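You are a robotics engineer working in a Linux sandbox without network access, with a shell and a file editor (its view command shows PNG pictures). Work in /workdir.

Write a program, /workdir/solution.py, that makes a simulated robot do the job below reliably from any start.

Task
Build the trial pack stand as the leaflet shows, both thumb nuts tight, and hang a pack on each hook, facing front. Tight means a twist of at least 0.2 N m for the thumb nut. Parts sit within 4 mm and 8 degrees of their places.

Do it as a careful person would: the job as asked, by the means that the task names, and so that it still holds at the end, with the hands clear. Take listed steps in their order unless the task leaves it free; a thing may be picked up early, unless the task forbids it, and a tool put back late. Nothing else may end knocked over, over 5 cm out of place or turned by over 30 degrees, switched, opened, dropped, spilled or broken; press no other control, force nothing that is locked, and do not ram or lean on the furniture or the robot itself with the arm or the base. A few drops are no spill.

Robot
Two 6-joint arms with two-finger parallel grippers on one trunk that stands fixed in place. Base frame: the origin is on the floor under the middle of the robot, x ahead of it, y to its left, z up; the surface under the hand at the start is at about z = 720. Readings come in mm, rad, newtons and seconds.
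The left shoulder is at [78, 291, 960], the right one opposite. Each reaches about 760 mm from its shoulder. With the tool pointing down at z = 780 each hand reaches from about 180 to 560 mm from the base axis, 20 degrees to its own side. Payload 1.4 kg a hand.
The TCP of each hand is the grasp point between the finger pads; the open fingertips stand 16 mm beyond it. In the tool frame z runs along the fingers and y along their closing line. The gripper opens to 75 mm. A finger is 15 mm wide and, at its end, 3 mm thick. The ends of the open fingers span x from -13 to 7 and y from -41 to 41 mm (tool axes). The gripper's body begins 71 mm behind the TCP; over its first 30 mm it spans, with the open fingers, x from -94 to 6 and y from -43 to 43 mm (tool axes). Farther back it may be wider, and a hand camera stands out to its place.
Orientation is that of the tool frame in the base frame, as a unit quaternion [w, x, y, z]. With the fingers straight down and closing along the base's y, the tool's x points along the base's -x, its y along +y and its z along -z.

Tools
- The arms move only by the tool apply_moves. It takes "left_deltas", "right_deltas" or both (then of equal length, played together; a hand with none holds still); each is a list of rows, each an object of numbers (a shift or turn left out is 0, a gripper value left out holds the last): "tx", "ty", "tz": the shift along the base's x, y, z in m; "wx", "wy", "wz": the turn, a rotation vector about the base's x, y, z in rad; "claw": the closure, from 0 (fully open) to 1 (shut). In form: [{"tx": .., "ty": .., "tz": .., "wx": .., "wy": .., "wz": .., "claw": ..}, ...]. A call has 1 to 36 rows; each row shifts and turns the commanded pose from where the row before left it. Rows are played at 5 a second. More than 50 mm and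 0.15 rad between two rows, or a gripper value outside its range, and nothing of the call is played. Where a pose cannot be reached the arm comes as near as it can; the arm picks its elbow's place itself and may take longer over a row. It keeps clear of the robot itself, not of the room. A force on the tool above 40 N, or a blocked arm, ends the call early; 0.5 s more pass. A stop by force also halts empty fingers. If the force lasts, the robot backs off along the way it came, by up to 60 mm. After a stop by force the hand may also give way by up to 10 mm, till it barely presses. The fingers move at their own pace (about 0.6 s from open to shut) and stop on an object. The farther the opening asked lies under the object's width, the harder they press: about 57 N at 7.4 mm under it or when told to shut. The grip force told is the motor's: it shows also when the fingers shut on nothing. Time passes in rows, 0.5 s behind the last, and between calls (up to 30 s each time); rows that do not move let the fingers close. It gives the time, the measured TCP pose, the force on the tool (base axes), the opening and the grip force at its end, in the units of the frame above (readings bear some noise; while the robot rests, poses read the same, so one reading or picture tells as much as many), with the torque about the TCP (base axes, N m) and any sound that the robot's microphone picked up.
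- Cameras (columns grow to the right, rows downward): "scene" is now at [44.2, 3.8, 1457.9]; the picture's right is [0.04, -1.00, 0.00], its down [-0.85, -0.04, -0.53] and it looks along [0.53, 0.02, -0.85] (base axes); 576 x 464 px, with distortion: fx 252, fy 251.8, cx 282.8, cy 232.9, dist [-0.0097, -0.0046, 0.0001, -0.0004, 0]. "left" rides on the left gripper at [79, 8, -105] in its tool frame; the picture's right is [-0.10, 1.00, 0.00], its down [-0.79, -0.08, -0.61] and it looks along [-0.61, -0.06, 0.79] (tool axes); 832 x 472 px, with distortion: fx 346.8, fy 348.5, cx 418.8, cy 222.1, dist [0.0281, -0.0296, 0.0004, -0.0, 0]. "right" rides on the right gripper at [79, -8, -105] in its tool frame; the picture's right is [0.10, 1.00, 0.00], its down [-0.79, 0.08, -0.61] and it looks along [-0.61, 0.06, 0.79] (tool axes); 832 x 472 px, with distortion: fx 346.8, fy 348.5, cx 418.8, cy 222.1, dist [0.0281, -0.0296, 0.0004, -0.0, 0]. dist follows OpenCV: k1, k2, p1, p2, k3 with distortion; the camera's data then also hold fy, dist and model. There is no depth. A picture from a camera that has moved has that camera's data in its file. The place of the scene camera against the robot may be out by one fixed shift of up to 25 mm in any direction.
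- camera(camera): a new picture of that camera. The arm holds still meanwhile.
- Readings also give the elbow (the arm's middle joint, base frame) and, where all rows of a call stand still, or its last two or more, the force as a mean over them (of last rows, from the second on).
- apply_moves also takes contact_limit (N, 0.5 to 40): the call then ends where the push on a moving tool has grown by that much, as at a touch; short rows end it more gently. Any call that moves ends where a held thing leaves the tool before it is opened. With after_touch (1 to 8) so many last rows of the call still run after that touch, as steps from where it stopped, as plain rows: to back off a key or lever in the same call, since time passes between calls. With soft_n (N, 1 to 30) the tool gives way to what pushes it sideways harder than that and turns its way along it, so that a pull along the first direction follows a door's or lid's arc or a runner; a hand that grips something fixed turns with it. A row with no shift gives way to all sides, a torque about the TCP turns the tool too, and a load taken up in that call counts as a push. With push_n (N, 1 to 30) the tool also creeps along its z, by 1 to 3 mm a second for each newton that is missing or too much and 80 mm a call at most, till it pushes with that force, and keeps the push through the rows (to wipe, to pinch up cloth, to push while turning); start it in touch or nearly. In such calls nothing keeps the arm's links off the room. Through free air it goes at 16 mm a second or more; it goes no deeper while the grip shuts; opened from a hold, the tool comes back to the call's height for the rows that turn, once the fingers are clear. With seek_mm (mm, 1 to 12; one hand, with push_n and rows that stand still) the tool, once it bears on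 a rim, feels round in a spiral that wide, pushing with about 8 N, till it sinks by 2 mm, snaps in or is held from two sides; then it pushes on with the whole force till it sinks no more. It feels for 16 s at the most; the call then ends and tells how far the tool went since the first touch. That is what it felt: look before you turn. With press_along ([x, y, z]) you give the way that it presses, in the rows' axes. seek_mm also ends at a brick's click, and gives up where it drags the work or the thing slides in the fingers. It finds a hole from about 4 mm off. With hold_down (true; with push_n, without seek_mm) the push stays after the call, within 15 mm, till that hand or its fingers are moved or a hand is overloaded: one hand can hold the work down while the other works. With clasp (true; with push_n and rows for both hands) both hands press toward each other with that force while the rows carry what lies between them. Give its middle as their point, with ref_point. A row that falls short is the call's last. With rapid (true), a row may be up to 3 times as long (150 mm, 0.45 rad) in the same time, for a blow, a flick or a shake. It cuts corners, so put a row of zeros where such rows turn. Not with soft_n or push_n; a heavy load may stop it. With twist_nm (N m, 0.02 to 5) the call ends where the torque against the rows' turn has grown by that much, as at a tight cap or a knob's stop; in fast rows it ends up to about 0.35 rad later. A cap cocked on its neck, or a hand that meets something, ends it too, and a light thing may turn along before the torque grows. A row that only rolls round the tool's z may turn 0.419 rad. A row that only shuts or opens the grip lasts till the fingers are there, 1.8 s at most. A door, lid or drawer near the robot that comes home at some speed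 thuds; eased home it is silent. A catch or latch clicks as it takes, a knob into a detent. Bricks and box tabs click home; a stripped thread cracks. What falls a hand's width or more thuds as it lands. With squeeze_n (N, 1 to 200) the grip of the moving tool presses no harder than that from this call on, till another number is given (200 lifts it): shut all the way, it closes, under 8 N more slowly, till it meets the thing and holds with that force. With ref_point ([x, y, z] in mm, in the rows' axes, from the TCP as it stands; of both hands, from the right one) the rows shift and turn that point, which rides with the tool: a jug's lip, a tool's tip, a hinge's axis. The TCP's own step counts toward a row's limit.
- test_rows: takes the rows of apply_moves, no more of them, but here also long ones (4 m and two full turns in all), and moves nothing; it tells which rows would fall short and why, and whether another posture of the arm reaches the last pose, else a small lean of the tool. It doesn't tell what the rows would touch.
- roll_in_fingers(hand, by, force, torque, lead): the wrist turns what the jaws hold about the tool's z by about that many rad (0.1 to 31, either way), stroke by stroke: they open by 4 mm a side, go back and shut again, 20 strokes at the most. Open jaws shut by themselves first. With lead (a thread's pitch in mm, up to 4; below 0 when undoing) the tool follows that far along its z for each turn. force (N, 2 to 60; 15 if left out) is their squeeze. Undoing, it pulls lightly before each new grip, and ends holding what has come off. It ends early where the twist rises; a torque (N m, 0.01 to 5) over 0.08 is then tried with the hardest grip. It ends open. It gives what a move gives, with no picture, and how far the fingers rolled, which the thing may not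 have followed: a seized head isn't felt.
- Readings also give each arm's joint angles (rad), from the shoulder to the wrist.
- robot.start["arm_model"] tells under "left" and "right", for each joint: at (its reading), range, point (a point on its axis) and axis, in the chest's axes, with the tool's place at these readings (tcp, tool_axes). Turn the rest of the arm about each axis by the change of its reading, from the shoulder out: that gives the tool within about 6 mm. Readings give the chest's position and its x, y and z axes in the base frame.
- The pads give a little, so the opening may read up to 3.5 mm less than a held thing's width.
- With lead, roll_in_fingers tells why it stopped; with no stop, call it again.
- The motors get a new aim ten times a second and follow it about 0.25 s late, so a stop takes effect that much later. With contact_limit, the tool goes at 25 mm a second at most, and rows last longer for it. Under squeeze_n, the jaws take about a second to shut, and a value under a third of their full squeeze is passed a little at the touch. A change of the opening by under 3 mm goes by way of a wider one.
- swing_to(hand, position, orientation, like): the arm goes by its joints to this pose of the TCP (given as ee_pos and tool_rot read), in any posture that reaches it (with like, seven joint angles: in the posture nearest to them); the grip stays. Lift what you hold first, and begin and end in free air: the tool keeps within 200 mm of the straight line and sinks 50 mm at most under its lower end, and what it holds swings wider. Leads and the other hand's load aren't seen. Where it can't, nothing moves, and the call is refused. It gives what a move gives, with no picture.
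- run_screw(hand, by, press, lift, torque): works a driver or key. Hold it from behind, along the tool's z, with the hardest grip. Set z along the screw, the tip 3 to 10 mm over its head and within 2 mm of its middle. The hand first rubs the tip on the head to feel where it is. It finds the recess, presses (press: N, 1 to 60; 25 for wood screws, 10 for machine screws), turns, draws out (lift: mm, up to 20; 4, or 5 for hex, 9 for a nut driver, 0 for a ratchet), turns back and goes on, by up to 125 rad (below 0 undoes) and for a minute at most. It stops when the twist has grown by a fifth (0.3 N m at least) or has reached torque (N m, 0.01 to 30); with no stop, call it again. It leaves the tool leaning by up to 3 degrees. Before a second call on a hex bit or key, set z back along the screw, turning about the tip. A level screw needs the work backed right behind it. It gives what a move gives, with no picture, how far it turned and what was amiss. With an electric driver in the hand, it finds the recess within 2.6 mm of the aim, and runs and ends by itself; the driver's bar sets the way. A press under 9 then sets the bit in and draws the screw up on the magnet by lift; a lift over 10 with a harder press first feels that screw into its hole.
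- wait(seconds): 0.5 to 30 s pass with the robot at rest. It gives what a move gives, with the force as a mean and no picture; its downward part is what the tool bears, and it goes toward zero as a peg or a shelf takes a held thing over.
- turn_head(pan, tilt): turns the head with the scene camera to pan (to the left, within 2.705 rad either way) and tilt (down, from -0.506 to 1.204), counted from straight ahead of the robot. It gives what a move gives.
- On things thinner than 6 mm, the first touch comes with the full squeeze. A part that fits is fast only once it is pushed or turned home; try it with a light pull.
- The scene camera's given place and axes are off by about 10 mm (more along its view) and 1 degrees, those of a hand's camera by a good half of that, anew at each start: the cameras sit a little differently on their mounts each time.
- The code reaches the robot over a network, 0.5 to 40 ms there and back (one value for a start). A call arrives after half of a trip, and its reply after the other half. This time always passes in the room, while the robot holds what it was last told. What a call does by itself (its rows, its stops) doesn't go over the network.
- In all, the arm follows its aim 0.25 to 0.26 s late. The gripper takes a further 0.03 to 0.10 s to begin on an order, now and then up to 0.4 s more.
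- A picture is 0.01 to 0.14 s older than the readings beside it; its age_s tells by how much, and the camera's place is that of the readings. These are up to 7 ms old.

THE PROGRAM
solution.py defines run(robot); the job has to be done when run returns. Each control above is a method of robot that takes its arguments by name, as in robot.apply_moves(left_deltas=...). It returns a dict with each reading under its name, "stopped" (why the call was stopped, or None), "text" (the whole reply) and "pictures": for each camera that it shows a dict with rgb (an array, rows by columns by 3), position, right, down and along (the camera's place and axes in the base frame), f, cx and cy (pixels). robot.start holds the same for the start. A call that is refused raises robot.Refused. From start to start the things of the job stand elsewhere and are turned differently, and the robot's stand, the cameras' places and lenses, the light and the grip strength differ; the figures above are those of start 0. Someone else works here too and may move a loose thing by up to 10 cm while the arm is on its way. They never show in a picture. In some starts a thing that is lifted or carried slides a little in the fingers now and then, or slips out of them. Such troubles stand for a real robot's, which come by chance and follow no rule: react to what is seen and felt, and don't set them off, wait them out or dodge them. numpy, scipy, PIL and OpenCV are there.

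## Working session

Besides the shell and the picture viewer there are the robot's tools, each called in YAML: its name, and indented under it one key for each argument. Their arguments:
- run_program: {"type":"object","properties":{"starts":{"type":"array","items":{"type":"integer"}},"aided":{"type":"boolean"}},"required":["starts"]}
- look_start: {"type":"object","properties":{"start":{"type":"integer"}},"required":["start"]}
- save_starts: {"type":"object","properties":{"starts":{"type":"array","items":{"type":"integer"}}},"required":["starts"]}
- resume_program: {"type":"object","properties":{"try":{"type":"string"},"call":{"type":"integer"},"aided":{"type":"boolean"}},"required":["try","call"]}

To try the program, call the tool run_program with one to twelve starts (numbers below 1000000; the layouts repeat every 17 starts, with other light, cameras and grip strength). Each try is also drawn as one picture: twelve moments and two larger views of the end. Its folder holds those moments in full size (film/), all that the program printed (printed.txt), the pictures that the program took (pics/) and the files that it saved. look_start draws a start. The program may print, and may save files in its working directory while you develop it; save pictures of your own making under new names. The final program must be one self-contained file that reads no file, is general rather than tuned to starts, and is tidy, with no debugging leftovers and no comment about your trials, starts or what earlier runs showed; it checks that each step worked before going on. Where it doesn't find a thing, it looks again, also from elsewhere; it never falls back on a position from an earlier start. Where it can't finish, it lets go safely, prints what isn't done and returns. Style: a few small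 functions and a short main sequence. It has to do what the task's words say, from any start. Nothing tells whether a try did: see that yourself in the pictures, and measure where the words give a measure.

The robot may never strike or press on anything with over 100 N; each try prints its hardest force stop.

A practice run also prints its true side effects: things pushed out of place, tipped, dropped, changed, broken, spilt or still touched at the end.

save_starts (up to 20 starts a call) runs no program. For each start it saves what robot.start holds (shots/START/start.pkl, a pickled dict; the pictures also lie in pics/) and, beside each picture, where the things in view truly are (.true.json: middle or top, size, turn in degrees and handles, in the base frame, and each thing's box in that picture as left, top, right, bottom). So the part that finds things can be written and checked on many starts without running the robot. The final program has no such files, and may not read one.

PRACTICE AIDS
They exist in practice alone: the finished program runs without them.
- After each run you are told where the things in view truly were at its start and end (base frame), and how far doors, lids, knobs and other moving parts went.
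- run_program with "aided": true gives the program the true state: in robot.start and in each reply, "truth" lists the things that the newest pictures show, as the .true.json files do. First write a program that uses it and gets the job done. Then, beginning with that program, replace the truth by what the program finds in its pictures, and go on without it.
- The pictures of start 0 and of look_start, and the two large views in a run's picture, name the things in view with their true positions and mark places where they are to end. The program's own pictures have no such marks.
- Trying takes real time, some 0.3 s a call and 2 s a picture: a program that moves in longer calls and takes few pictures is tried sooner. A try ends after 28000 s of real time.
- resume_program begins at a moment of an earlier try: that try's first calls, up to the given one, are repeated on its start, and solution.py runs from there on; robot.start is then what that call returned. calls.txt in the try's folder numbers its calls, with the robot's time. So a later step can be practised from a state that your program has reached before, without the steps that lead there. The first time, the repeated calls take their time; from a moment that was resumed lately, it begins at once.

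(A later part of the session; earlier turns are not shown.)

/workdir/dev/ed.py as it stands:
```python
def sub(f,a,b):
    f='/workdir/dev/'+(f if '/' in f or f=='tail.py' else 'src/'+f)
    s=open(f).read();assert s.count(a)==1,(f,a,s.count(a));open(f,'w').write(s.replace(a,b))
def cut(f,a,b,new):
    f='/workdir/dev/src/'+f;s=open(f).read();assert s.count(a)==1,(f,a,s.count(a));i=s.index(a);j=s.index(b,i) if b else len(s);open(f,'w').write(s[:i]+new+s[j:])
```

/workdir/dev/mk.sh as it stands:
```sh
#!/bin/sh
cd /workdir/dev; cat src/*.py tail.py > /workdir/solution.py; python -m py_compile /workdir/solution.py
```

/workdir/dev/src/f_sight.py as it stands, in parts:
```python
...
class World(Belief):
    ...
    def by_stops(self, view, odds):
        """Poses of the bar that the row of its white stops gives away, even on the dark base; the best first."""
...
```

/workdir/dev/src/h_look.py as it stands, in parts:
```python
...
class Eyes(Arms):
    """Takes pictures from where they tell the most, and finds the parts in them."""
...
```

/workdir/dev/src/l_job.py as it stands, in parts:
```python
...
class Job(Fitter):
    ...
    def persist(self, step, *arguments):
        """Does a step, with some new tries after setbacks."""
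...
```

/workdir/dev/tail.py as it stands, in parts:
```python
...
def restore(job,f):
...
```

```bash
cd /workdir/dev; cmp ../solution.py bak/solution_061.py && echo "solution is 061"; diff -r bak/src_066 src; grep -h "RESOLVE .* hook 3" /workdir/runs/06[56]*/log.txt | awk '{print $5,$6}' | sort -k2 -n | tr '\n' ' '
```

```text
solution is 061
diff -r bak/src_066/b_shapes.py src/b_shapes.py
108a109
> STOPS = np.array([(hook * HOOK_PITCH + side, 0, BAR_HEIGHT + 1.5) for hook in (-1, 0, 1) for side in (-14.5, 14.5)])
154,155c155,156
<     for hook, side in product((-HOOK_PITCH, 0, HOOK_PITCH), (-14.5, 14.5)):
<         stop = np.array([[-3, 0.1], [3, 0.1], [1.5, 3], [-1.5, 3]]) + [hook + side, BAR_HEIGHT]
---
>     for x in STOPS[:, 0]:
>         stop = np.array([[-3, 0.1], [3, 0.1], [1.5, 3], [-1.5, 3]]) + [x, BAR_HEIGHT]
diff -r bak/src_066/c_vision.py src/c_vision.py
63a64,72
>     @lru_cache(4)
>     def specks(self):
>         """The lines of sight to small white spots on a dark ground."""
>         white = self.image.min(2)
>         ground = cv2.morphologyEx(white, cv2.MORPH_OPEN, np.ones((13, 13)))
>         rise = cv2.GaussianBlur(white - ground, (0, 0), 1.2)
>         peaks = np.argwhere((rise == cv2.dilate(rise, np.ones((7, 7)))) & (rise > 22) & (ground < 110))
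>         return np.c_[(peaks[:, ::-1] - self.centre) / self.focal, np.ones(len(peaks))]
> 
diff -r bak/src_066/f_sight.py src/f_sight.py
5c5
< SEEN, GOOD, BORNE_OUT = 0.48, 0.62, 0.05
---
> SEEN, GOOD, BORNE_OUT = 0.48, 0.62, 0.025
44a45,52
> def shades_vote(view, pose):
>     """How far a picture bears out a dark body and white stops for the bar at a pose in the camera's frame."""
>     body, stops = apply(pose, np.linspace((-120, 0, 10), (120, 0, 10), 25)), apply(pose, STOPS)
>     dark = view.lookup(view.image, view.project(body[view.inside(body)])).max(1) < 130
>     misses = norm(stops[:, None] - stops[:, 2, None, None] * view.specks(), axis=2).min(1, initial=np.inf)
>     return 0.012 * np.exp(-(misses / 3) ** 2).sum() - 0.1 * max(0, 0.7 - dark.sum() / max(1, len(dark)))
> 
> 
242a251,268
>     def by_stops(self, view, odds):
>         """Poses of the bar that the row of its white stops gives away, even on the dark base; the best first."""
>         eye, found = self.pose(view.camera), []
>         rays = view.specks() @ eye[:3, :3].T
>         rays = rays[rays[:, 2] < -0.2]
>         for rest, ground in product(BAR.rests[:3], (TABLE, TABLE + PLATE)):
>             stops = apply(rest, STOPS)
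>             points = eye[:3, 3] + rays * (ground + stops[0, 2] - eye[2, 3]) / rays[:, 2:]
>             points = points[on_map(odds, points) > 0]
>             pairs = points[np.argwhere(abs(norm(points - points[:, None], axis=2) - HOOK_PITCH) < 3)]
>             for (first, second), middle in product(pairs, (stops[:-2] + stops[2:]) / 2):
>                 yaw = np.arctan2(*(second - first)[1::-1]) / DEG
>                 pose = shift(*(first + second) / 2) @ rz(yaw) @ shift(*-middle) @ rest
>                 misses = norm(apply(pose, STOPS)[:, None] - points, axis=2)
>                 strays = (abs(apply(inv(pose), points) - STOPS.mean(0)) < (90, 5, 5)).all(1) & (misses.min(0) > 5)
>                 found.append((np.exp(-(misses.min(1) / 4) ** 2).sum() - strays.sum() / 2, pose))
>         return distinct([entry for entry in found if entry[0] > 3.2], rz(180))
> 
259a286,287
>                 if fallen and name == 'bar':
>                     support[index] += shades_vote(view, fit.pose)
266a295
>         guesses += [(view, pose) for view in views if name == 'bar' for _, pose in self.by_stops(view, odds)[:4]]
282c311
<         """Takes a part to lie as several pictures together bear out best. Tells whether they do."""
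---
>         """Takes a part to lie as several pictures together bear out best. Tells whether they do so well enough."""
285c314
<         if not trials or trials[0].support < least * (len(views) - 0.5):
---
>         if not trials or trials[0].support < least:
diff -r bak/src_066/h_look.py src/h_look.py
159c159,160
<         if not views or not self.resolve(name, views, odds, BORNE_OUT / (1 + self.setbacks // 4)):
---
>         wary = name in self.fallen & {'bar', *HOOKS} and self.setbacks < 4
>         if not views or not self.resolve(name, views, odds, BORNE_OUT * (1 + 1.3 * len(views) * wary)):
False -0.091 False -0.045 False -0.015 False -0.005 False  False  False 0.004 False 0.014 False 0.014 False 0.017 False 0.022 False 0.025 False 0.027 False 0.028 False 0.029 True 0.029 False 0.030 False 0.039 False 0.039 True 0.047 True 0.049 True 0.050 True 0.051 True 0.053 False 0.056 True 0.058 False 0.060 True 0.062 True 0.064 True 0.066 True 0.066 False 0.067 False 0.067 True 0.067 True 0.068 True 0.069 False 0.072 True 0.072 True 0.075 True 0.077 True 0.079 False 0.081 True 0.085 True 0.089 True 0.090 True 0.090 True 0.090 False 0.095 False 0.106 True 0.120 True 0.135 True 0.145 True 0.148 True 0.176 True 0.183 True 0.183 True 0.190 True 0.192 True 0.196 True 0.197 True 0.206 True 0.211 True 0.212 True 0.224 True 0.233 True 0.242 True 0.244 True 0.250 True 0.276 True 0.285 True 0.287 
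```

```bash
cd /workdir/dev; cat > /tmp/e.py <<'E'
from ed import sub
sub('f_sight.py','''        guesses += [(view, pose) for view in views if name == 'bar' for _, pose in self.by_stops(view, odds)[:4]]
''','''        if name == 'bar' and name in self.fallen:
            guesses += [(view, pose) for view in views for _, pose in self.by_stops(view, odds)[:4]]
''')
E
PYTHONPATH=. python3 /tmp/e.py; grep -n "checkpoint" /workdir/runs/066_start120/log.txt | sed -n 5,12p; grep -n "STAGED DROP bar" /workdir/runs/066_start120/log.txt; cp script.py script_drop2.py
N=$(sed -n '/STAGED DROP bar/,$p' /workdir/runs/066_start120/log.txt | grep -m1 "checkpoint bar" | awk '{print $NF}'); echo N=$N
cat > script.py <<E
restore(job,'/workdir/runs/066_start120/ck_$(printf %04d $N).pkl')
_pic=Eyes.picture
def picture(self,camera):
    assert _tm.time()-_T0<520,'practice time is up'
    return _pic(self,camera)
Eyes.picture=picture
job.persist(job.fit,'bar');print('OK bar')
E
cat script.py; ./mk.sh; sed -n "$((N-1)),$((N+2))p" /workdir/runs/066_start120/calls.txt | cut -c1-120
```

```text
227:==== checkpoint left post call 145
261:==== checkpoint setback call 163
265:==== checkpoint left post call 163
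465:==== checkpoint right post call 282
567:==== checkpoint bar call 334
604:==== checkpoint setback call 355
608:==== checkpoint bar call 355
711:==== checkpoint setback call 420
600:STAGED DROP bar [365.5  20.8 923.8]
N=355
restore(job,'/workdir/runs/066_start120/ck_0355.pkl')
_pic=Eyes.picture
def picture(self,camera):
    assert _tm.time()-_T0<520,'practice time is up'
    return _pic(self,camera)
Eyes.picture=picture
job.persist(job.fit,'bar');print('OK bar')
354 562.8 s apply_moves
355 563.9 s apply_moves
356 564.0 s test_rows
357 564.9 s apply_moves
```

resume_program:
  try: "066_start120"
  call: 355
  aided: true

```text
start 120: the program ran to its end; ended at 694 s after 79 calls; force stops 0; side effects: hooks bar is still touched; picture: runs/067_start120/film.png
truly, at the start (base frame, mm): stand base middle [441.0, 55.0, 739.0], turned -96.0 degrees; stand post middle [397.0, -159.0, 809.0], turned -81.0 degrees; stand post middle [409.0, -238.0, 809.0], turned -81.0 degrees; crossbar middle [321.0, 71.0, 731.0], turned -85.0 degrees; display hook middle [302.0, -161.0, 755.0], turned -81.0 degrees; vitamin d pack middle [367.0, 353.0, 767.0], turned -5.0 degrees; display hook middle [310.0, -213.0, 755.0], turned -81.0 degrees; probiotic pack middle [234.0, 228.0, 767.0], turned 134.0 degrees; display hook middle [318.0, -264.0, 755.0], turned -81.0 degrees; melatonin pack middle [387.0, 253.0, 767.0], turned -55.0 degrees; thumb nut middle [209.0, 96.0, 728.0], turned 34.0 degrees; thumb nut middle [207.0, -23.0, 728.0], turned -116.0 degrees; parts holder middle [344.0, -208.0, 742.0], turned -81.0 degrees; leaflet middle [649.0, 83.0, 853.0], turned -89.0 degrees; biotin bottle middle [255.0, -390.0, 758.0], turned -105.0 degrees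; ginkgo bottle middle [355.0, -390.0, 761.0], turned -90.0 degrees
truly, at the end (base frame, mm): stand base middle [399.0, 41.0, 739.0], turned -93.0 degrees; stand post middle [436.0, 160.0, 807.0], turned 87.0 degrees; stand post middle [422.0, -84.0, 807.0], turned -93.0 degrees; crossbar middle [428.0, 36.0, 871.0], turned -93.0 degrees; display hook middle [302.0, -161.0, 755.0], turned -81.0 degrees; vitamin d pack middle [367.0, 353.0, 767.0], turned -5.0 degrees; probiotic pack middle [234.0, 228.0, 767.0], turned 134.0 degrees; melatonin pack middle [387.0, 253.0, 767.0], turned -55.0 degrees; thumb nut middle [209.0, 96.0, 728.0], turned 34.0 degrees; thumb nut middle [207.0, -23.0, 728.0], turned -116.0 degrees; leaflet middle [649.0, 83.0, 853.0], turned -89.0 degrees; parts holder middle [344.0, -208.0, 742.0], turned -81.0 degrees
truly, parts that move: brown carton left bottom flap turns from 90 (shut) to 0 (open) degrees: 0 at the start, 0 to 0 on the way, 0 at the end
FAILED AssertionError('practice time is up')
calls 434 time 520
```

```bash
cd /workdir/dev; cp bak/solution_061.py ../solution.py; R=$(ls -t /workdir/runs | head -1); echo $R; cat /workdir/runs/$R/printed.txt | cut -c1-150; ./lg $R . 140 | grep -v "travel\|ray az\| step " | head -70
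```

```text
067_start120
FAILED AssertionError('practice time is up')
calls 434 time 520
==== checkpoint bar call 355
#355 fit bar
#355 examine base
 #358 left holh:76 basb:86 barb:5 rigp:80 lefp:81 secn:89 firn:90 sup78
#358 keep_track
#358 locate bar
 #361 left holh:77 basb:87 firh:81 firn:85 secn:89 sup72
 RESOLVE bar 1 True 0.027 [362.6 16.6 737.9] [ 0.2 0. 10. ]
 #364 left holh:79 basb:88 barb:67 firh:86 secn:89 firn:86 sup73
 #367 left basb:86 holh:80 blup:90 barb:70 firh:81 sech:82 thih:83 lefp:73 sup77
 #372 right basb:84 barb:67 blup:82 rigp:65 grep:84 lefp:57 firn:86 secn:87 sup79
 RESOLVE bar 3 True 0.215 [363.4 19.4 740.2] [ 0. 0. 10.]
 TRUE bar [365.0, 22.0, 739.0] -95.0 0 err [-1.6 -2.6 1.2] -95.1
#372 clear_stand
#372 keep_track
#372 fetch bar
#372 plan bar [ 0.2 -0. 42. ] 
#372 grasp bar left grip(p10 w6 b7) [0. 0. 0.]
 #378 left basb:89 barb:77 lefp:66 secn:88 firn:88 holh:84 sup64
 #381 left basb:86 barb:70 lefp:66 secn:88 firn:86 sup61
#388 check_load left
 #389 left basb:90 barb:67 lefp:70 secn:88 firn:84 sup67
#389 plan bar [ 0.2 -0. 42. ] 
#389 present left
#391 check_load left
 #392 left basb:95 barb:71 firn:91 lefp:63 sup81
#392 engage left 
#392 watch left 
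 #395 right basb:91 barb:68 lefp:76 rigp:68 sup78
 WATCH [ 2.5 1.9 32.5] [0.5 0.3 0.3] sd 1.92 ERR [-0.5 0.5 1.5]
 #398 right barb:79 lefp:55 rigp:74
 WATCH [ 2.1 2. 34.2] [0.5 0.3 0.3] sd 0.95 ERR [-0.9 0.7 3.3]
 #401 right barb:81 lefp:59 rigp:75
 WATCH [ 2.1 2.1 32.5] [0.5 0.2 0.4] sd 0.55 ERR [-0.9 0.7 1.3]
#402 sink left 
 #411 right barb:79 lefp:57 rigp:73
 #412 left basb:94 barb:68 lefp:58 sup80
 GLANCE [-1.6 0.1 6.3] [-0.2 3.4 0.2] sd 2.36 ERR [-0.8 0.3 1.9]
#412 sink left 
 #417 right barb:76 lefp:56 rigp:75
 GLANCE [-0.4 0.2 -8.9] [-0.3 3.5 0.2] sd 1.35 ERR [-0.6 1.1 1. ]
#417 engage left 
#417 watch left 
 #420 right barb:69 blup:83 lefp:74
 WATCH [ 0.6 -0.9 5.8] [-0.4 3.5 0.1] sd 0.85 ERR [ 1. -0.4 1.9]
 #423 right barb:75 blup:84 lefp:75
 WATCH [ 0.6 -0.9 6.3] [-0.4 3.6 0.2] sd 0.83 ERR [ 0.9 -0.4 2.1]
#424 sink left 
 #425 right barb:75 lefp:73
 #426 left basb:93 barb:70 lefp:65 sup77
 GLANCE [-0.2 -0.9 6.1] [-0.4 3.5 0.2] sd 1.10 ERR [ 0.4 -0.5 2.1]
#426 sink left 
 #431 right barb:74 lefp:73
 GLANCE [ 0.6 -1.3 -7.8] [-0.2 3.6 0.2] sd 0.76 ERR [ 1.1 -0.9 1.1]
#431 sink left 
 #434 right barb:64 lefp:66
Traceback (most recent call last):
AssertionError: practice time is up

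==== checkpoint failed call 434
 bar on left [429.7 35. 871.1] -93.1 tilt 1.1 True
 left post on base [436.7 159.2 805.9] -96.2 tilt 0.2 True
 right post on base [421.7 -84.8 806.4] -92.6 tilt 0.4 True
```

```bash
cd /workdir/dev; cp -r src bak/src_068; cat src/*.py > bak/solution_068.py; python3 -m py_compile bak/solution_068.py && echo compiled; python3 -m pyflakes bak/solution_068.py 2>&1 | head; awk 'length>124' bak/solution_068.py | wc -l; awk 'length>124' bak/solution_061.py | wc -l; grep -n "open(\|pickle\|truth" bak/solution_068.py; grep "^[0-9]*s " /workdir/runs/067_start120/log.txt | awk '{print $1,$2,$3}' | sed -n '1~4p' | tr '\n' ';'; echo; for r in /workdir/runs/061_start*; do echo -n "$(wc -l < $r/calls.txt):$(stat -c %y $r/calls.txt | cut -c12-16) "; done; echo; ls -l --time-style=+%H:%M bak/solution_061.py; ls -ld --time-style=+%H:%M /workdir/runs/060* | tail -1; df -h /workdir | tail -1; ps aux --sort=-%cpu | head -4 | cut -c1-150
```

```text
compiled
python3.13: No module named pyflakes
0
0
351s #355 fit;356s #358 locate;383s #367 travel;422s #372 fetch;439s #374 travel;458s #388 check_load;465s #391 check_load;474s #395 travel;501s #417 engage;509s #424 sink;
1019:00:00 904:00:00 905:00:00 976:00:00 979:00:00 1080:00:00 951:00:00 997:00:00 999:00:00 1096:00:00 922:00:00 992:00:00 
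-rw-r--r-- 1 agent agent 132175 23:43 bak/solution_061.py
drwxr-xr-x 4 agent agent 20480 21:59 /workdir/runs/060_start86
/dev/vda        252G   17G   65G  21% /
USER       PID %CPU %MEM    VSZ   RSS TTY      STAT START   TIME COMMAND
agent    18629  4.5  0.0   5776  3080 ?        S    04:01   0:00 bash /dev/fd/3
root     15277  0.9  0.0      0     0 ?        I    Dec23   2:33 [kdamond.0]
```

```bash
cp /workdir/dev/bak/solution_068.py /workdir/solution.py; tail -15 /workdir/solution.py
```

```text
def run(robot):
    job = Job(robot)
    with suppress(Setback):
        for step in (job.survey, job.take_stock, job.set_base, job.clear_stand):
            job.persist(step)
        for name in SEATS:
            job.persist(job.fit, name)
        job.persist(job.inspect)
        for name in PACKS:
            job.persist(job.fit, name)
    job.finish()
```

run_program:
  starts: [121,122,123,124,125,126,127,128,129,130,131,132]

```text
start 121: the program ran to its end; ended at 1335 s after 977 calls; force stops 1, the hardest at 40 N; side effects: none; picture: runs/068_start121/film.png
truly, at the start (base frame, mm): stand base middle [598.0, 98.0, 739.0], turned -93.0 degrees; stand post middle [608.0, -122.0, 809.0], turned -75.0 degrees; stand post middle [629.0, -199.0, 809.0], turned -75.0 degrees; crossbar middle [412.0, 43.0, 731.0], turned -89.0 degrees; display hook middle [514.0, -135.0, 755.0], turned -75.0 degrees; vitamin d pack middle [614.0, 373.0, 767.0], turned -100.0 degrees; display hook middle [528.0, -185.0, 755.0], turned -75.0 degrees; probiotic pack middle [410.0, 213.0, 767.0], turned -5.0 degrees; display hook middle [542.0, -235.0, 755.0], turned -75.0 degrees; melatonin pack middle [477.0, 252.0, 767.0], turned 174.0 degrees;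 thumb nut middle [351.0, 219.0, 728.0], turned 6.0 degrees; thumb nut middle [351.0, 29.0, 728.0], turned 71.0 degrees; magnesium bottle middle [375.0, -425.0, 764.0], turned -80.0 degrees; turmeric bottle middle [465.0, -425.0, 763.0], turned -65.0 degrees; brown carton left bottom flap middle [395.0, -580.0, 728.0], turned to 0.0 degrees (shut 90.0, open 0.0); biotin bottle middle [405.0, -340.0, 758.0], turned -105.0 degrees
truly, at the end (base frame, mm): stand base middle [390.0, 16.0, 739.0], turned -101.0 degrees; stand post middle [442.0, 130.0, 807.0], turned -13.0 degrees; stand post middle [396.0, -109.0, 807.0], turned -13.0 degrees; crossbar middle [419.0, 11.0, 869.0], turned -101.0 degrees; display hook middle [405.0, 88.0, 868.0], turned -101.0 degrees; vitamin d pack middle [405.0, 88.0, 825.0], turned -101.0 degrees; display hook middle [392.0, 18.0, 868.0], turned -101.0 degrees; probiotic pack middle [392.0, 18.0, 825.0], turned -101.0 degrees; display hook middle [377.0, -56.0, 868.0], turned -101.0 degrees; melatonin pack middle [377.0, -56.0, 825.0], turned -101.0 degrees; thumb nut middle [442.0, 130.0, 886.0], turned -158.0 degrees; thumb nut middle [396.0, -109.0, 886.0], turned 73.0 degrees; magnesium bottle middle [375.0, -425.0, 764.0], turned -80.0 degrees; brown carton left bottom flap middle [395.0, -580.0, 728.0], turned to 0.0 degrees (shut 90.0, open 0.0); brown carton front bottom flap middle [391.0, -610.0, 722.0], turned to 0.0 degrees (shut 90.0, open 0.0); biotin bottle middle [405.0, -340.0, 758.0], turned -105.0 degrees
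truly, parts that move: brown carton left bottom flap turns from 90 (shut) to 0 (open) degrees: 0 at the start, 0 to 0 on the way, 0 at the end; brown carton front bottom flap turns from 90 (shut) to 0 (open) degrees: 0 at the start, 0 to 0 on the way, 0 at the end
The first nut is tight: it bears 0.38 N m.
The second nut is tight: it bears 0.40 N m.
The stand is built and the packs hang on it.

start 122: the program ran to its end; ended at 1329 s after 981 calls; force stops 0; side effects: none; picture: runs/068_start122/film.png
truly, at the start (base frame, mm): stand base middle [505.0, -27.0, 739.0], turned -64.0 degrees; stand post middle [494.0, -257.0, 809.0], turned -72.0 degrees; stand post middle [519.0, -334.0, 809.0], turned -72.0 degrees; crossbar middle [334.0, -37.0, 731.0], turned -91.0 degrees; display hook middle [402.0, -275.0, 755.0], turned -72.0 degrees; vitamin d pack middle [372.0, 294.0, 767.0], turned 41.0 degrees; display hook middle [418.0, -324.0, 755.0], turned -72.0 degrees; probiotic pack middle [363.0, 215.0, 767.0], turned 92.0 degrees; display hook middle [434.0, -374.0, 755.0], turned -72.0 degrees; melatonin pack middle [537.0, 168.0, 767.0], turned 164.0 degrees; thumb nut middle [290.0, 136.0, 728.0], turned 79.0 degrees; thumb nut middle [279.0, 46.0, 728.0], turned -37.0 degrees; biotin bottle middle [305.0, -490.0, 758.0], turned -105.0 degrees; magnesium bottle middle [275.0, -575.0, 764.0], turned -80.0 degrees; turmeric bottle middle [365.0, -575.0, 763.0], turned -65.0 degrees; ginkgo bottle middle [405.0, -490.0, 761.0], turned -90.0 degrees
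truly, at the end (base frame, mm): stand base middle [394.0, -2.0, 739.0], turned -91.0 degrees; stand post middle [426.0, 119.0, 807.0], turned -2.0 degrees; stand post middle [422.0, -124.0, 807.0], turned -93.0 degrees; crossbar middle [424.0, -3.0, 869.0], turned -91.0 degrees; display hook middle [396.0, 70.0, 867.0], turned -91.0 degrees; vitamin d pack middle [395.0, 70.0, 825.0], turned -91.0 degrees; display hook middle [395.0, -2.0, 867.0], turned -91.0 degrees; probiotic pack middle [395.0, -2.0, 825.0], turned -91.0 degrees; display hook middle [394.0, -76.0, 867.0], turned -91.0 degrees; melatonin pack middle [393.0, -76.0, 825.0], turned -92.0 degrees; thumb nut middle [425.0, 119.0, 886.0], turned 72.0 degrees; thumb nut middle [421.0, -124.0, 886.0], turned 102.0 degrees; magnesium bottle middle [275.0, -575.0, 764.0], turned -80.0 degrees; biotin bottle middle [305.0, -490.0, 758.0], turned -105.0 degrees; turmeric bottle middle [365.0, -575.0, 763.0], turned -65.0 degrees; ginkgo bottle middle [405.0, -490.0, 761.0], turned -90.0 degrees
The first nut is tight: it bears 0.41 N m.
The second nut is tight: it bears 0.39 N m.
The stand is built and the packs hang on it.

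start 123: the program ran to its end; ended at 1329 s after 1020 calls; force stops 0; side effects: none; picture: runs/068_start123/film.png
truly, at the start (base frame, mm): stand base middle [554.0, 56.0, 739.0], turned -178.0 degrees; stand post middle [451.0, -173.0, 809.0], turned -113.0 degrees; stand post middle [420.0, -247.0, 809.0], turned -113.0 degrees; crossbar middle [373.0, 76.0, 731.0], turned -91.0 degrees; display hook middle [370.0, -125.0, 755.0], turned -113.0 degrees; vitamin d pack middle [487.0, 305.0, 767.0], turned -77.0 degrees; display hook middle [350.0, -173.0, 755.0], turned -113.0 degrees; probiotic pack middle [420.0, 317.0, 767.0], turned -78.0 degrees; display hook middle [329.0, -220.0, 755.0], turned -113.0 degrees; melatonin pack middle [431.0, 215.0, 767.0], turned -83.0 degrees; thumb nut middle [305.0, 89.0, 728.0], turned 104.0 degrees; thumb nut middle [303.0, 1.0, 728.0], turned 14.0 degrees; magnesium bottle middle [325.0, -475.0, 764.0], turned -80.0 degrees; biotin bottle middle [355.0, -390.0, 758.0], turned -105.0 degrees; turmeric bottle middle [415.0, -475.0, 763.0], turned -65.0 degrees; ginkgo bottle middle [455.0, -390.0, 761.0], turned -90.0 degrees
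truly, at the end (base frame, mm): stand base middle [406.0, 74.0, 739.0], turned -101.0 degrees; stand post middle [459.0, 187.0, 807.0], turned -103.0 degrees; stand post middle [411.0, -52.0, 807.0], turned -14.0 degrees; crossbar middle [435.0, 68.0, 869.0], turned -101.0 degrees; display hook middle [422.0, 147.0, 868.0], turned -101.0 degrees; vitamin d pack middle [421.0, 147.0, 825.0], turned -101.0 degrees; display hook middle [407.0, 75.0, 868.0], turned -101.0 degrees; probiotic pack middle [403.0, 76.0, 825.0], turned -101.0 degrees; display hook middle [393.0, 2.0, 868.0], turned -101.0 degrees; melatonin pack middle [391.0, 2.0, 825.0], turned -101.0 degrees; thumb nut middle [459.0, 187.0, 886.0], turned 112.0 degrees; thumb nut middle [411.0, -52.0, 886.0], turned -62.0 degrees; magnesium bottle middle [325.0, -475.0, 764.0], turned -80.0 degrees; biotin bottle middle [355.0, -390.0, 758.0], turned -105.0 degrees; brown carton left bottom flap middle [345.0, -630.0, 728.0], turned to 0.0 degrees (shut 90.0, open 0.0); turmeric bottle middle [415.0, -475.0, 763.0], turned -65.0 degrees
truly, parts that move: brown carton left bottom flap turns from 90 (shut) to 0 (open) degrees: 0 at the start, 0 to 0 on the way, 0 at the end; brown carton front bottom flap turns from 90 (shut) to 0 (open) degrees: 0 at the start, 0 to 0 on the way, 0 at the end
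The first nut is tight: it bears 0.35 N m.
The second nut is tight: it bears 0.34 N m.
The stand is built and the packs hang on it.

start 124: the program ran to its end; ended at 1390 s after 1073 calls; force stops 0; side effects: none; picture: runs/068_start124/film.png
truly, at the start (base frame, mm): stand base middle [627.0, -148.0, 739.0], turned 93.0 degrees; stand post middle [469.0, -222.0, 809.0], turned -91.0 degrees; stand post middle [468.0, -302.0, 809.0], turned -91.0 degrees; crossbar middle [483.0, -7.0, 731.0], turned -74.0 degrees; display hook middle [376.0, -208.0, 755.0], turned -91.0 degrees; vitamin d pack middle [390.0, 338.0, 767.0], turned -113.0 degrees; display hook middle [375.0, -260.0, 755.0], turned -91.0 degrees; probiotic pack middle [306.0, 224.0, 767.0], turned -175.0 degrees; display hook middle [374.0, -312.0, 755.0], turned -91.0 degrees; melatonin pack middle [521.0, 200.0, 767.0], turned 81.0 degrees; thumb nut middle [365.0, 102.0, 728.0], turned 1.0 degrees; thumb nut middle [367.0, -56.0, 728.0], turned -70.0 degrees; parts holder middle [408.0, -261.0, 742.0], turned -91.0 degrees; biotin bottle middle [355.0, -440.0, 758.0], turned -105.0 degrees; ginkgo bottle middle [455.0, -440.0, 761.0], turned -90.0 degrees; magnesium bottle middle [325.0, -525.0, 764.0], turned -80.0 degrees
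truly, at the end (base frame, mm): stand base middle [407.0, 18.0, 739.0], turned -96.0 degrees; stand post middle [450.0, 135.0, 807.0], turned -7.0 degrees; stand post middle [424.0, -107.0, 807.0], turned -99.0 degrees; crossbar middle [438.0, 15.0, 869.0], turned -96.0 degrees; display hook middle [417.0, 93.0, 868.0], turned -96.0 degrees; vitamin d pack middle [417.0, 93.0, 825.0], turned -96.0 degrees; display hook middle [409.0, 19.0, 868.0], turned -96.0 degrees; probiotic pack middle [409.0, 19.0, 825.0], turned -96.0 degrees; display hook middle [401.0, -55.0, 868.0], turned -96.0 degrees; melatonin pack middle [400.0, -54.0, 825.0], turned -96.0 degrees; thumb nut middle [450.0, 135.0, 886.0], turned -7.0 degrees; thumb nut middle [424.0, -107.0, 886.0], turned 54.0 degrees; magnesium bottle middle [325.0, -525.0, 764.0], turned -80.0 degrees; biotin bottle middle [355.0, -440.0, 758.0], turned -105.0 degrees; turmeric bottle middle [415.0, -525.0, 763.0], turned -65.0 degrees; brown carton left bottom flap middle [345.0, -680.0, 728.0], turned to 0.0 degrees (shut 90.0, open 0.0)
truly, parts that move: brown carton left bottom flap turns from 90 (shut) to 0 (open) degrees: 0 at the start, 0 to 0 on the way, 0 at the end
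The first nut is tight: it bears 0.34 N m.
Setback: the seat of the second nut is not to be seen.
The second nut is tight: it bears 0.43 N m.
The stand is built and the packs hang on it.

start 125: the program ran to its end; ended at 1230 s after 897 calls; force stops 0; side effects: none; picture: runs/068_start125/film.png
truly, at the start (base frame, mm): stand base middle [534.0, 56.0, 739.0], turned -77.0 degrees; stand post middle [599.0, -209.0, 809.0], turned -109.0 degrees; stand post middle [572.0, -285.0, 809.0], turned -109.0 degrees; crossbar middle [380.0, 13.0, 731.0], turned -86.0 degrees; display hook middle [515.0, -167.0, 755.0], turned -109.0 degrees; vitamin d pack middle [441.0, 312.0, 767.0], turned 89.0 degrees; display hook middle [498.0, -216.0, 755.0], turned -109.0 degrees; probiotic pack middle [365.0, 264.0, 767.0], turned -134.0 degrees; display hook middle [480.0, -265.0, 755.0], turned -109.0 degrees; melatonin pack middle [505.0, 302.0, 767.0], turned -111.0 degrees; thumb nut middle [308.0, 1.0, 728.0], turned 18.0 degrees; thumb nut middle [328.0, -137.0, 728.0], turned -96.0 degrees; magnesium bottle middle [325.0, -475.0, 764.0], turned -80.0 degrees; turmeric bottle middle [415.0, -475.0, 763.0], turned -65.0 degrees; biotin bottle middle [355.0, -390.0, 758.0], turned -105.0 degrees; ginkgo bottle middle [455.0, -390.0, 761.0], turned -90.0 degrees
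truly, at the end (base frame, mm): stand base middle [413.0, 38.0, 739.0], turned -95.0 degrees; stand post middle [453.0, 157.0, 807.0], turned -7.0 degrees; stand post middle [432.0, -86.0, 807.0], turned -97.0 degrees; crossbar middle [443.0, 35.0, 869.0], turned -95.0 degrees; display hook middle [421.0, 113.0, 868.0], turned -95.0 degrees; vitamin d pack middle [419.0, 113.0, 825.0], turned -94.0 degrees; display hook middle [414.0, 39.0, 868.0], turned -95.0 degrees; probiotic pack middle [413.0, 39.0, 825.0], turned -96.0 degrees; display hook middle [408.0, -35.0, 868.0], turned -95.0 degrees; melatonin pack middle [407.0, -34.0, 825.0], turned -95.0 degrees; thumb nut middle [453.0, 157.0, 886.0], turned -145.0 degrees; thumb nut middle [432.0, -86.0, 886.0], turned 141.0 degrees; magnesium bottle middle [325.0, -475.0, 764.0], turned -80.0 degrees; biotin bottle middle [355.0, -390.0, 758.0], turned -105.0 degrees; brown carton left bottom flap middle [345.0, -630.0, 728.0], turned to 0.0 degrees (shut 90.0, open 0.0); turmeric bottle middle [415.0, -475.0, 763.0], turned -65.0 degrees
truly, parts that move: brown carton left bottom flap turns from 90 (shut) to 0 (open) degrees: 0 at the start, 0 to 0 on the way, 0 at the end
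The first nut is tight: it bears 0.38 N m.
The second nut is tight: it bears 0.34 N m.
The stand is built and the packs hang on it.

start 126: the program ran to its end; ended at 1772 s after 1216 calls; force stops 1, the hardest at 40 N; side effects: none; picture: runs/068_start126/film.png
truly, at the start (base frame, mm): stand base middle [420.0, 123.0, 739.0], turned 80.0 degrees; stand post middle [471.0, -107.0, 809.0], turned -66.0 degrees; stand post middle [504.0, -179.0, 809.0], turned -66.0 degrees; crossbar middle [274.0, 142.0, 731.0], turned -81.0 degrees; display hook middle [347.0, -83.0, 727.0], turned -141.0 degrees; vitamin d pack middle [391.0, 462.0, 767.0], turned -15.0 degrees; display hook middle [402.0, -182.0, 755.0], turned -66.0 degrees; probiotic pack middle [196.0, 243.0, 767.0], turned -45.0 degrees; display hook middle [424.0, -229.0, 755.0], turned -66.0 degrees; melatonin pack middle [426.0, 312.0, 767.0], turned -94.0 degrees; thumb nut middle [205.0, 139.0, 728.0], turned -4.0 degrees; thumb nut middle [249.0, -34.0, 728.0], turned -143.0 degrees; parts holder middle [433.0, -168.0, 742.0], turned -66.0 degrees; ginkgo bottle middle [355.0, -340.0, 761.0], turned -90.0 degrees; biotin bottle middle [255.0, -340.0, 758.0], turned -105.0 degrees; leaflet middle [658.0, 26.0, 853.0], turned -89.0 degrees
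truly, at the end (base frame, mm): stand base middle [400.0, 76.0, 739.0], turned -103.0 degrees; stand post middle [456.0, 188.0, 807.0], turned -14.0 degrees; stand post middle [401.0, -49.0, 807.0], turned -15.0 degrees; crossbar middle [428.0, 69.0, 869.0], turned -103.0 degrees; display hook middle [417.0, 147.0, 868.0], turned -103.0 degrees; vitamin d pack middle [414.0, 147.0, 825.0], turned -103.0 degrees; display hook middle [400.0, 76.0, 868.0], turned -103.0 degrees; probiotic pack middle [398.0, 76.0, 825.0], turned -103.0 degrees; display hook middle [384.0, 5.0, 868.0], turned -103.0 degrees; melatonin pack middle [384.0, 4.0, 825.0], turned -103.0 degrees; thumb nut middle [456.0, 188.0, 886.0], turned 37.0 degrees; thumb nut middle [401.0, -49.0, 886.0], turned -116.0 degrees; magnesium bottle middle [225.0, -425.0, 764.0], turned -80.0 degrees; brown carton left bottom flap middle [245.0, -580.0, 728.0], turned to 0.0 degrees (shut 90.0, open 0.0); turmeric bottle middle [315.0, -425.0, 763.0], turned -65.0 degrees; brown carton front bottom flap middle [241.0, -610.0, 722.0], turned to 0.0 degrees (shut 90.0, open 0.0)
truly, parts that move: brown carton left bottom flap turns from 90 (shut) to 0 (open) degrees: 0 at the start, 0 to 0 on the way, 0 at the end; brown carton front bottom flap turns from 90 (shut) to 0 (open) degrees: 0 at the start, 0 to 0 on the way, 0 at the end
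The first nut is tight: it bears 0.46 N m.
The second nut is tight: it bears 0.37 N m.
The stand is built and the packs hang on it.

start 127: the program ran to its end; ended at 1247 s after 911 calls; force stops 0; side effects: none; picture: runs/068_start127/film.png
truly, at the start (base frame, mm): stand base middle [457.0, 142.0, 739.0], turned -76.0 degrees; stand post middle [393.0, -140.0, 809.0], turned -110.0 degrees; stand post middle [366.0, -215.0, 809.0], turned -110.0 degrees; crossbar middle [326.0, 101.0, 731.0], turned -90.0 degrees; display hook middle [309.0, -97.0, 755.0], turned -110.0 degrees; vitamin d pack middle [361.0, 362.0, 767.0], turned -82.0 degrees; display hook middle [291.0, -146.0, 755.0], turned -110.0 degrees; probiotic pack middle [239.0, 233.0, 767.0], turned -90.0 degrees; display hook middle [274.0, -195.0, 755.0], turned -110.0 degrees; melatonin pack middle [475.0, 379.0, 767.0], turned -116.0 degrees; thumb nut middle [249.0, 302.0, 728.0], turned 77.0 degrees; thumb nut middle [232.0, 120.0, 728.0], turned -70.0 degrees; parts holder middle [323.0, -157.0, 742.0], turned -110.0 degrees; biotin bottle middle [305.0, -340.0, 758.0], turned -105.0 degrees; ginkgo bottle middle [405.0, -340.0, 761.0], turned -90.0 degrees; magnesium bottle middle [275.0, -425.0, 764.0], turned -80.0 degrees
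truly, at the end (base frame, mm): stand base middle [411.0, 72.0, 739.0], turned -104.0 degrees; stand post middle [469.0, 184.0, 807.0], turned -105.0 degrees; stand post middle [412.0, -53.0, 807.0], turned -15.0 degrees; crossbar middle [441.0, 65.0, 869.0], turned -103.0 degrees; display hook middle [430.0, 144.0, 868.0], turned -103.0 degrees; vitamin d pack middle [428.0, 144.0, 825.0], turned -104.0 degrees; display hook middle [413.0, 70.0, 868.0], turned -103.0 degrees; probiotic pack middle [411.0, 71.0, 825.0], turned -104.0 degrees; display hook middle [396.0, 1.0, 868.0], turned -103.0 degrees; melatonin pack middle [396.0, 1.0, 825.0], turned -104.0 degrees; thumb nut middle [469.0, 184.0, 886.0], turned 79.0 degrees; thumb nut middle [412.0, -53.0, 886.0], turned 18.0 degrees; magnesium bottle middle [275.0, -425.0, 764.0], turned -80.0 degrees; brown carton left bottom flap middle [295.0, -580.0, 728.0], turned to 0.0 degrees (shut 90.0, open 0.0); brown carton front bottom flap middle [291.0, -610.0, 722.0], turned to 0.0 degrees (shut 90.0, open 0.0); biotin bottle middle [305.0, -340.0, 758.0], turned -105.0 degrees
truly, parts that move: brown carton left bottom flap turns from 90 (shut) to 0 (open) degrees: 0 at the start, 0 to 0 on the way, 0 at the end; brown carton front bottom flap turns from 90 (shut) to 0 (open) degrees: 0 at the start, 0 to 0 on the way, 0 at the end
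The first nut is tight: it bears 0.35 N m.
The second nut is tight: it bears 0.38 N m.
The stand is built and the packs hang on it.

start 128: the program ran to its end; ended at 1375 s after 1011 calls; force stops 0; side effects: none; picture: runs/068_start128/film.png
truly, at the start (base frame, mm): stand base middle [544.0, 116.0, 739.0], turned -102.0 degrees; stand post middle [522.0, -89.0, 809.0], turned -79.0 degrees; stand post middle [537.0, -168.0, 809.0], turned -79.0 degrees; crossbar middle [315.0, 39.0, 731.0], turned -81.0 degrees; display hook middle [395.0, -65.0, 731.0], turned 40.0 degrees; vitamin d pack middle [263.0, 409.0, 767.0], turned -119.0 degrees; display hook middle [437.0, -146.0, 755.0], turned -79.0 degrees; probiotic pack middle [305.0, 240.0, 767.0], turned -90.0 degrees; display hook middle [447.0, -197.0, 755.0], turned -79.0 degrees; melatonin pack middle [373.0, 319.0, 767.0], turned 48.0 degrees; thumb nut middle [240.0, 327.0, 728.0], turned -22.0 degrees; thumb nut middle [243.0, 115.0, 728.0], turned 99.0 degrees; parts holder middle [470.0, -140.0, 742.0], turned -79.0 degrees; biotin bottle middle [305.0, -340.0, 758.0], turned -105.0 degrees; ginkgo bottle middle [405.0, -340.0, 761.0], turned -90.0 degrees; turmeric bottle middle [365.0, -425.0, 763.0], turned -65.0 degrees
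truly, at the end (base frame, mm): stand base middle [405.0, 99.0, 739.0], turned -108.0 degrees; stand post middle [471.0, 205.0, 807.0], turned -21.0 degrees; stand post middle [395.0, -26.0, 807.0], turned -20.0 degrees; crossbar middle [433.0, 90.0, 869.0], turned -108.0 degrees; display hook middle [429.0, 168.0, 868.0], turned -108.0 degrees; vitamin d pack middle [428.0, 168.0, 825.0], turned -108.0 degrees; display hook middle [407.0, 100.0, 868.0], turned -108.0 degrees; probiotic pack middle [406.0, 100.0, 825.0], turned -108.0 degrees; display hook middle [384.0, 30.0, 868.0], turned -108.0 degrees; melatonin pack middle [384.0, 30.0, 825.0], turned -108.0 degrees; thumb nut middle [471.0, 205.0, 886.0], turned 108.0 degrees; thumb nut middle [395.0, -26.0, 886.0], turned 133.0 degrees; magnesium bottle middle [275.0, -425.0, 764.0], turned -80.0 degrees; brown carton left bottom flap middle [295.0, -580.0, 728.0], turned to 0.0 degrees (shut 90.0, open 0.0); brown carton front bottom flap middle [291.0, -610.0, 722.0], turned to 0.0 degrees (shut 90.0, open 0.0); biotin bottle middle [305.0, -340.0, 758.0], turned -105.0 degrees
truly, parts that move: brown carton left bottom flap turns from 90 (shut) to 0 (open) degrees: 0 at the start, 0 to 0 on the way, 0 at the end; brown carton front bottom flap turns from 90 (shut) to 0 (open) degrees: 0 at the start, 0 to 0 on the way, 0 at the end
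The first nut is tight: it bears 0.35 N m.
The second nut is tight: it bears 0.35 N m.
The stand is built and the packs hang on it.

start 129: the program ran to its end; ended at 1519 s after 1075 calls; force stops 0; side effects: none; picture: runs/068_start129/film.png
truly, at the start (base frame, mm): stand base middle [446.0, 56.0, 739.0], turned 76.0 degrees; stand post middle [389.0, -181.0, 809.0], turned -104.0 degrees; stand post middle [370.0, -259.0, 809.0], turned -104.0 degrees; crossbar middle [268.0, 68.0, 731.0], turned -89.0 degrees; display hook middle [301.0, -147.0, 755.0], turned -104.0 degrees; vitamin d pack middle [352.0, 393.0, 767.0], turned -40.0 degrees; display hook middle [289.0, -197.0, 755.0], turned -104.0 degrees; probiotic pack middle [184.0, 240.0, 767.0], turned -118.0 degrees; display hook middle [276.0, -248.0, 755.0], turned -104.0 degrees; melatonin pack middle [433.0, 268.0, 767.0], turned -106.0 degrees; thumb nut middle [318.0, 160.0, 728.0], turned -170.0 degrees; thumb nut middle [197.0, -55.0, 728.0], turned 65.0 degrees; parts holder middle [322.0, -205.0, 742.0], turned -104.0 degrees; ginkgo bottle middle [355.0, -390.0, 761.0], turned -90.0 degrees; biotin bottle middle [255.0, -390.0, 758.0], turned -105.0 degrees; leaflet middle [678.0, 64.0, 853.0], turned -89.0 degrees
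truly, at the end (base frame, mm): stand base middle [402.0, 42.0, 739.0], turned -95.0 degrees; stand post middle [442.0, 161.0, 807.0], turned -7.0 degrees; stand post middle [422.0, -82.0, 807.0], turned -97.0 degrees; crossbar middle [432.0, 40.0, 869.0], turned -95.0 degrees; display hook middle [410.0, 115.0, 868.0], turned -95.0 degrees; vitamin d pack middle [409.0, 115.0, 825.0], turned -94.0 degrees; display hook middle [404.0, 44.0, 868.0], turned -95.0 degrees; probiotic pack middle [404.0, 44.0, 825.0], turned -94.0 degrees; display hook middle [398.0, -30.0, 868.0], turned -95.0 degrees; melatonin pack middle [397.0, -30.0, 825.0], turned -95.0 degrees; thumb nut middle [442.0, 161.0, 886.0], turned 145.0 degrees; thumb nut middle [422.0, -82.0, 886.0], turned -62.0 degrees; magnesium bottle middle [225.0, -475.0, 764.0], turned -80.0 degrees; biotin bottle middle [255.0, -390.0, 758.0], turned -105.0 degrees; turmeric bottle middle [315.0, -475.0, 763.0], turned -65.0 degrees; brown carton left bottom flap middle [245.0, -630.0, 728.0], turned to 0.0 degrees (shut 90.0, open 0.0)
truly, parts that move: brown carton left bottom flap turns from 90 (shut) to 0 (open) degrees: 0 at the start, 0 to 0 on the way, 0 at the end; brown carton front bottom flap turns from 90 (shut) to 0 (open) degrees: 0 at the start, 0 to 0 on the way, 0 at the end
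The first nut is tight: it bears 0.56 N m.
The second nut is tight: it bears 0.38 N m.
The stand is built and the packs hang on it.

start 130: the program ran to its end; ended at 1381 s after 1001 calls; force stops 0; side effects: none; picture: runs/068_start130/film.png
truly, at the start (base frame, mm): stand base middle [473.0, 30.0, 739.0], turned 64.0 degrees; stand post middle [495.0, -220.0, 809.0], turned -72.0 degrees; stand post middle [519.0, -296.0, 809.0], turned -72.0 degrees; crossbar middle [320.0, -11.0, 731.0], turned -90.0 degrees; display hook middle [402.0, -237.0, 755.0], turned -72.0 degrees; vitamin d pack middle [356.0, 326.0, 767.0], turned -63.0 degrees; display hook middle [403.0, -287.0, 740.0], turned -99.0 degrees; probiotic pack middle [360.0, 228.0, 767.0], turned -125.0 degrees; display hook middle [434.0, -336.0, 755.0], turned -72.0 degrees; melatonin pack middle [522.0, 237.0, 767.0], turned 101.0 degrees; thumb nut middle [249.0, 3.0, 728.0], turned 21.0 degrees; thumb nut middle [238.0, -62.0, 728.0], turned -125.0 degrees; parts holder middle [450.0, -276.0, 742.0], turned -72.0 degrees; leaflet middle [718.0, 72.0, 853.0], turned -89.0 degrees; biotin bottle middle [305.0, -440.0, 758.0], turned -105.0 degrees; ginkgo bottle middle [405.0, -440.0, 761.0], turned -90.0 degrees
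truly, at the end (base frame, mm): stand base middle [399.0, 29.0, 739.0], turned -91.0 degrees; stand post middle [431.0, 151.0, 807.0], turned -3.0 degrees; stand post middle [426.0, -93.0, 807.0], turned -94.0 degrees; crossbar middle [428.0, 29.0, 869.0], turned -91.0 degrees; display hook middle [401.0, 103.0, 868.0], turned -91.0 degrees; vitamin d pack middle [402.0, 104.0, 825.0], turned -91.0 degrees; display hook middle [400.0, 31.0, 868.0], turned -91.0 degrees; probiotic pack middle [400.0, 31.0, 825.0], turned -90.0 degrees; display hook middle [398.0, -44.0, 868.0], turned -91.0 degrees; melatonin pack middle [399.0, -44.0, 825.0], turned -91.0 degrees; thumb nut middle [431.0, 151.0, 886.0], turned -170.0 degrees; thumb nut middle [426.0, -93.0, 886.0], turned -98.0 degrees; magnesium bottle middle [275.0, -525.0, 764.0], turned -80.0 degrees; biotin bottle middle [305.0, -440.0, 758.0], turned -105.0 degrees; turmeric bottle middle [365.0, -525.0, 763.0], turned -65.0 degrees; brown carton left bottom flap middle [295.0, -680.0, 728.0], turned to 0.0 degrees (shut 90.0, open 0.0)
truly, parts that move: brown carton left bottom flap turns from 90 (shut) to 0 (open) degrees: 0 at the start, 0 to 0 on the way, 0 at the end
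The first nut is tight: it bears 0.36 N m.
The second nut is tight: it bears 0.37 N m.
The stand is built and the packs hang on it.

start 131: the program ran to its end; ended at 1345 s after 1040 calls; force stops 0; side effects: none; picture: runs/068_start131/film.png
truly, at the start (base frame, mm): stand base middle [554.0, 92.0, 739.0], turned -66.0 degrees; stand post middle [541.0, -153.0, 809.0], turned -103.0 degrees; stand post middle [523.0, -231.0, 809.0], turned -103.0 degrees; crossbar middle [388.0, 80.0, 731.0], turned 96.0 degrees; display hook middle [453.0, -120.0, 755.0], turned -103.0 degrees; vitamin d pack middle [510.0, 364.0, 767.0], turned 80.0 degrees; display hook middle [441.0, -171.0, 755.0], turned -103.0 degrees; probiotic pack middle [307.0, 201.0, 767.0], turned -69.0 degrees; display hook middle [429.0, -222.0, 755.0], turned -103.0 degrees; melatonin pack middle [466.0, 297.0, 767.0], turned 2.0 degrees; thumb nut middle [397.0, 263.0, 728.0], turned 102.0 degrees; thumb nut middle [324.0, -33.0, 728.0], turned 104.0 degrees; magnesium bottle middle [325.0, -475.0, 764.0], turned -80.0 degrees; biotin bottle middle [355.0, -390.0, 758.0], turned -105.0 degrees; turmeric bottle middle [415.0, -475.0, 763.0], turned -65.0 degrees; ginkgo bottle middle [455.0, -390.0, 761.0], turned -90.0 degrees
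truly, at the end (base frame, mm): stand base middle [406.0, 84.0, 739.0], turned -103.0 degrees; stand post middle [463.0, 196.0, 807.0], turned -15.0 degrees; stand post middle [408.0, -42.0, 807.0], turned -16.0 degrees; crossbar middle [436.0, 77.0, 869.0], turned 77.0 degrees; display hook middle [425.0, 157.0, 868.0], turned -103.0 degrees; vitamin d pack middle [424.0, 158.0, 825.0], turned -103.0 degrees; display hook middle [408.0, 85.0, 868.0], turned -103.0 degrees; probiotic pack middle [407.0, 85.0, 825.0], turned -104.0 degrees; display hook middle [391.0, 13.0, 868.0], turned -103.0 degrees; melatonin pack middle [390.0, 13.0, 825.0], turned -104.0 degrees; thumb nut middle [463.0, 196.0, 886.0], turned 47.0 degrees; thumb nut middle [408.0, -42.0, 886.0], turned -73.0 degrees; magnesium bottle middle [325.0, -475.0, 764.0], turned -80.0 degrees; biotin bottle middle [355.0, -390.0, 758.0], turned -105.0 degrees; brown carton left bottom flap middle [345.0, -630.0, 728.0], turned to 0.0 degrees (shut 90.0, open 0.0); turmeric bottle middle [415.0, -475.0, 763.0], turned -65.0 degrees
truly, parts that move: brown carton left bottom flap turns from 90 (shut) to 0 (open) degrees: 0 at the start, 0 to 0 on the way, 0 at the end
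The first nut is tight: it bears 0.36 N m.
The second nut is tight: it bears 0.40 N m.
The stand is built and the packs hang on it.

start 132: the program ran to its end; ended at 1790 s after 684 calls; force stops 0; side effects: none; picture: runs/068_start132/film.png
truly, at the start (base frame, mm): stand base middle [553.0, 88.0, 739.0], turned -114.0 degrees; stand post middle [651.0, -196.0, 809.0], turned -104.0 degrees; stand post middle [632.0, -274.0, 809.0], turned -104.0 degrees; crossbar middle [397.0, 107.0, 731.0], turned -92.0 degrees; display hook middle [563.0, -163.0, 755.0], turned -104.0 degrees; vitamin d pack middle [507.0, 368.0, 767.0], turned -83.0 degrees; display hook middle [551.0, -213.0, 755.0], turned -104.0 degrees; probiotic pack middle [305.0, 268.0, 767.0], turned -114.0 degrees; display hook middle [538.0, -264.0, 755.0], turned -104.0 degrees; melatonin pack middle [354.0, 247.0, 767.0], turned -79.0 degrees; thumb nut middle [306.0, 36.0, 728.0], turned 60.0 degrees; thumb nut middle [297.0, -110.0, 728.0], turned 154.0 degrees; magnesium bottle middle [325.0, -475.0, 764.0], turned -80.0 degrees; turmeric bottle middle [415.0, -475.0, 763.0], turned -65.0 degrees; biotin bottle middle [355.0, -390.0, 758.0], turned -105.0 degrees; ginkgo bottle middle [455.0, -390.0, 761.0], turned -90.0 degrees
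truly, at the end (base frame, mm): stand base middle [415.0, 5.0, 739.0], turned -89.0 degrees; stand post middle [443.0, 128.0, 807.0], turned 0.0 degrees; stand post middle [572.0, -241.0, 773.0], turned 75.0 degrees; crossbar middle [500.0, 269.0, 731.0], turned 37.0 degrees; display hook middle [562.0, -163.0, 755.0], turned -103.0 degrees; vitamin d pack middle [507.0, 368.0, 767.0], turned -83.0 degrees; display hook middle [550.0, -213.0, 755.0], turned -103.0 degrees; probiotic pack middle [305.0, 268.0, 767.0], turned -114.0 degrees; display hook middle [538.0, -264.0, 755.0], turned -103.0 degrees; melatonin pack middle [354.0, 247.0, 767.0], turned -79.0 degrees; thumb nut middle [306.0, 36.0, 728.0], turned 60.0 degrees; thumb nut middle [297.0, -110.0, 728.0], turned 154.0 degrees; magnesium bottle middle [325.0, -475.0, 764.0], turned -80.0 degrees; biotin bottle middle [355.0, -390.0, 758.0], turned -105.0 degrees; brown carton left bottom flap middle [345.0, -630.0, 728.0], turned to 0.0 degrees (shut 90.0, open 0.0); turmeric bottle middle [415.0, -475.0, 763.0], turned -65.0 degrees
truly, parts that move: brown carton left bottom flap turns from 90 (shut) to 0 (open) degrees: 0 at the start, 0 to 0 on the way, 0 at the end
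Setback: the arm was stopped: stopped in row 7 (right hand): the held thing left the tool; the commanded pose is now the measured one.
Setback: there is no way to take the right post to its place.
Setback: there is no way to take the right post to its place.
Setback: there is no way to take the right post to its place.
Setback: there is no way to take the right post to its place.
Setback: there is no way to take the right post to its place.
Setback: there is no way to take the right post to its place.
Setback: there is no way to take the right post to its place.
Not done: right post, bar, first nut, second nut, first hook, second hook, third hook, orange pack, green pack, blue pack.
```

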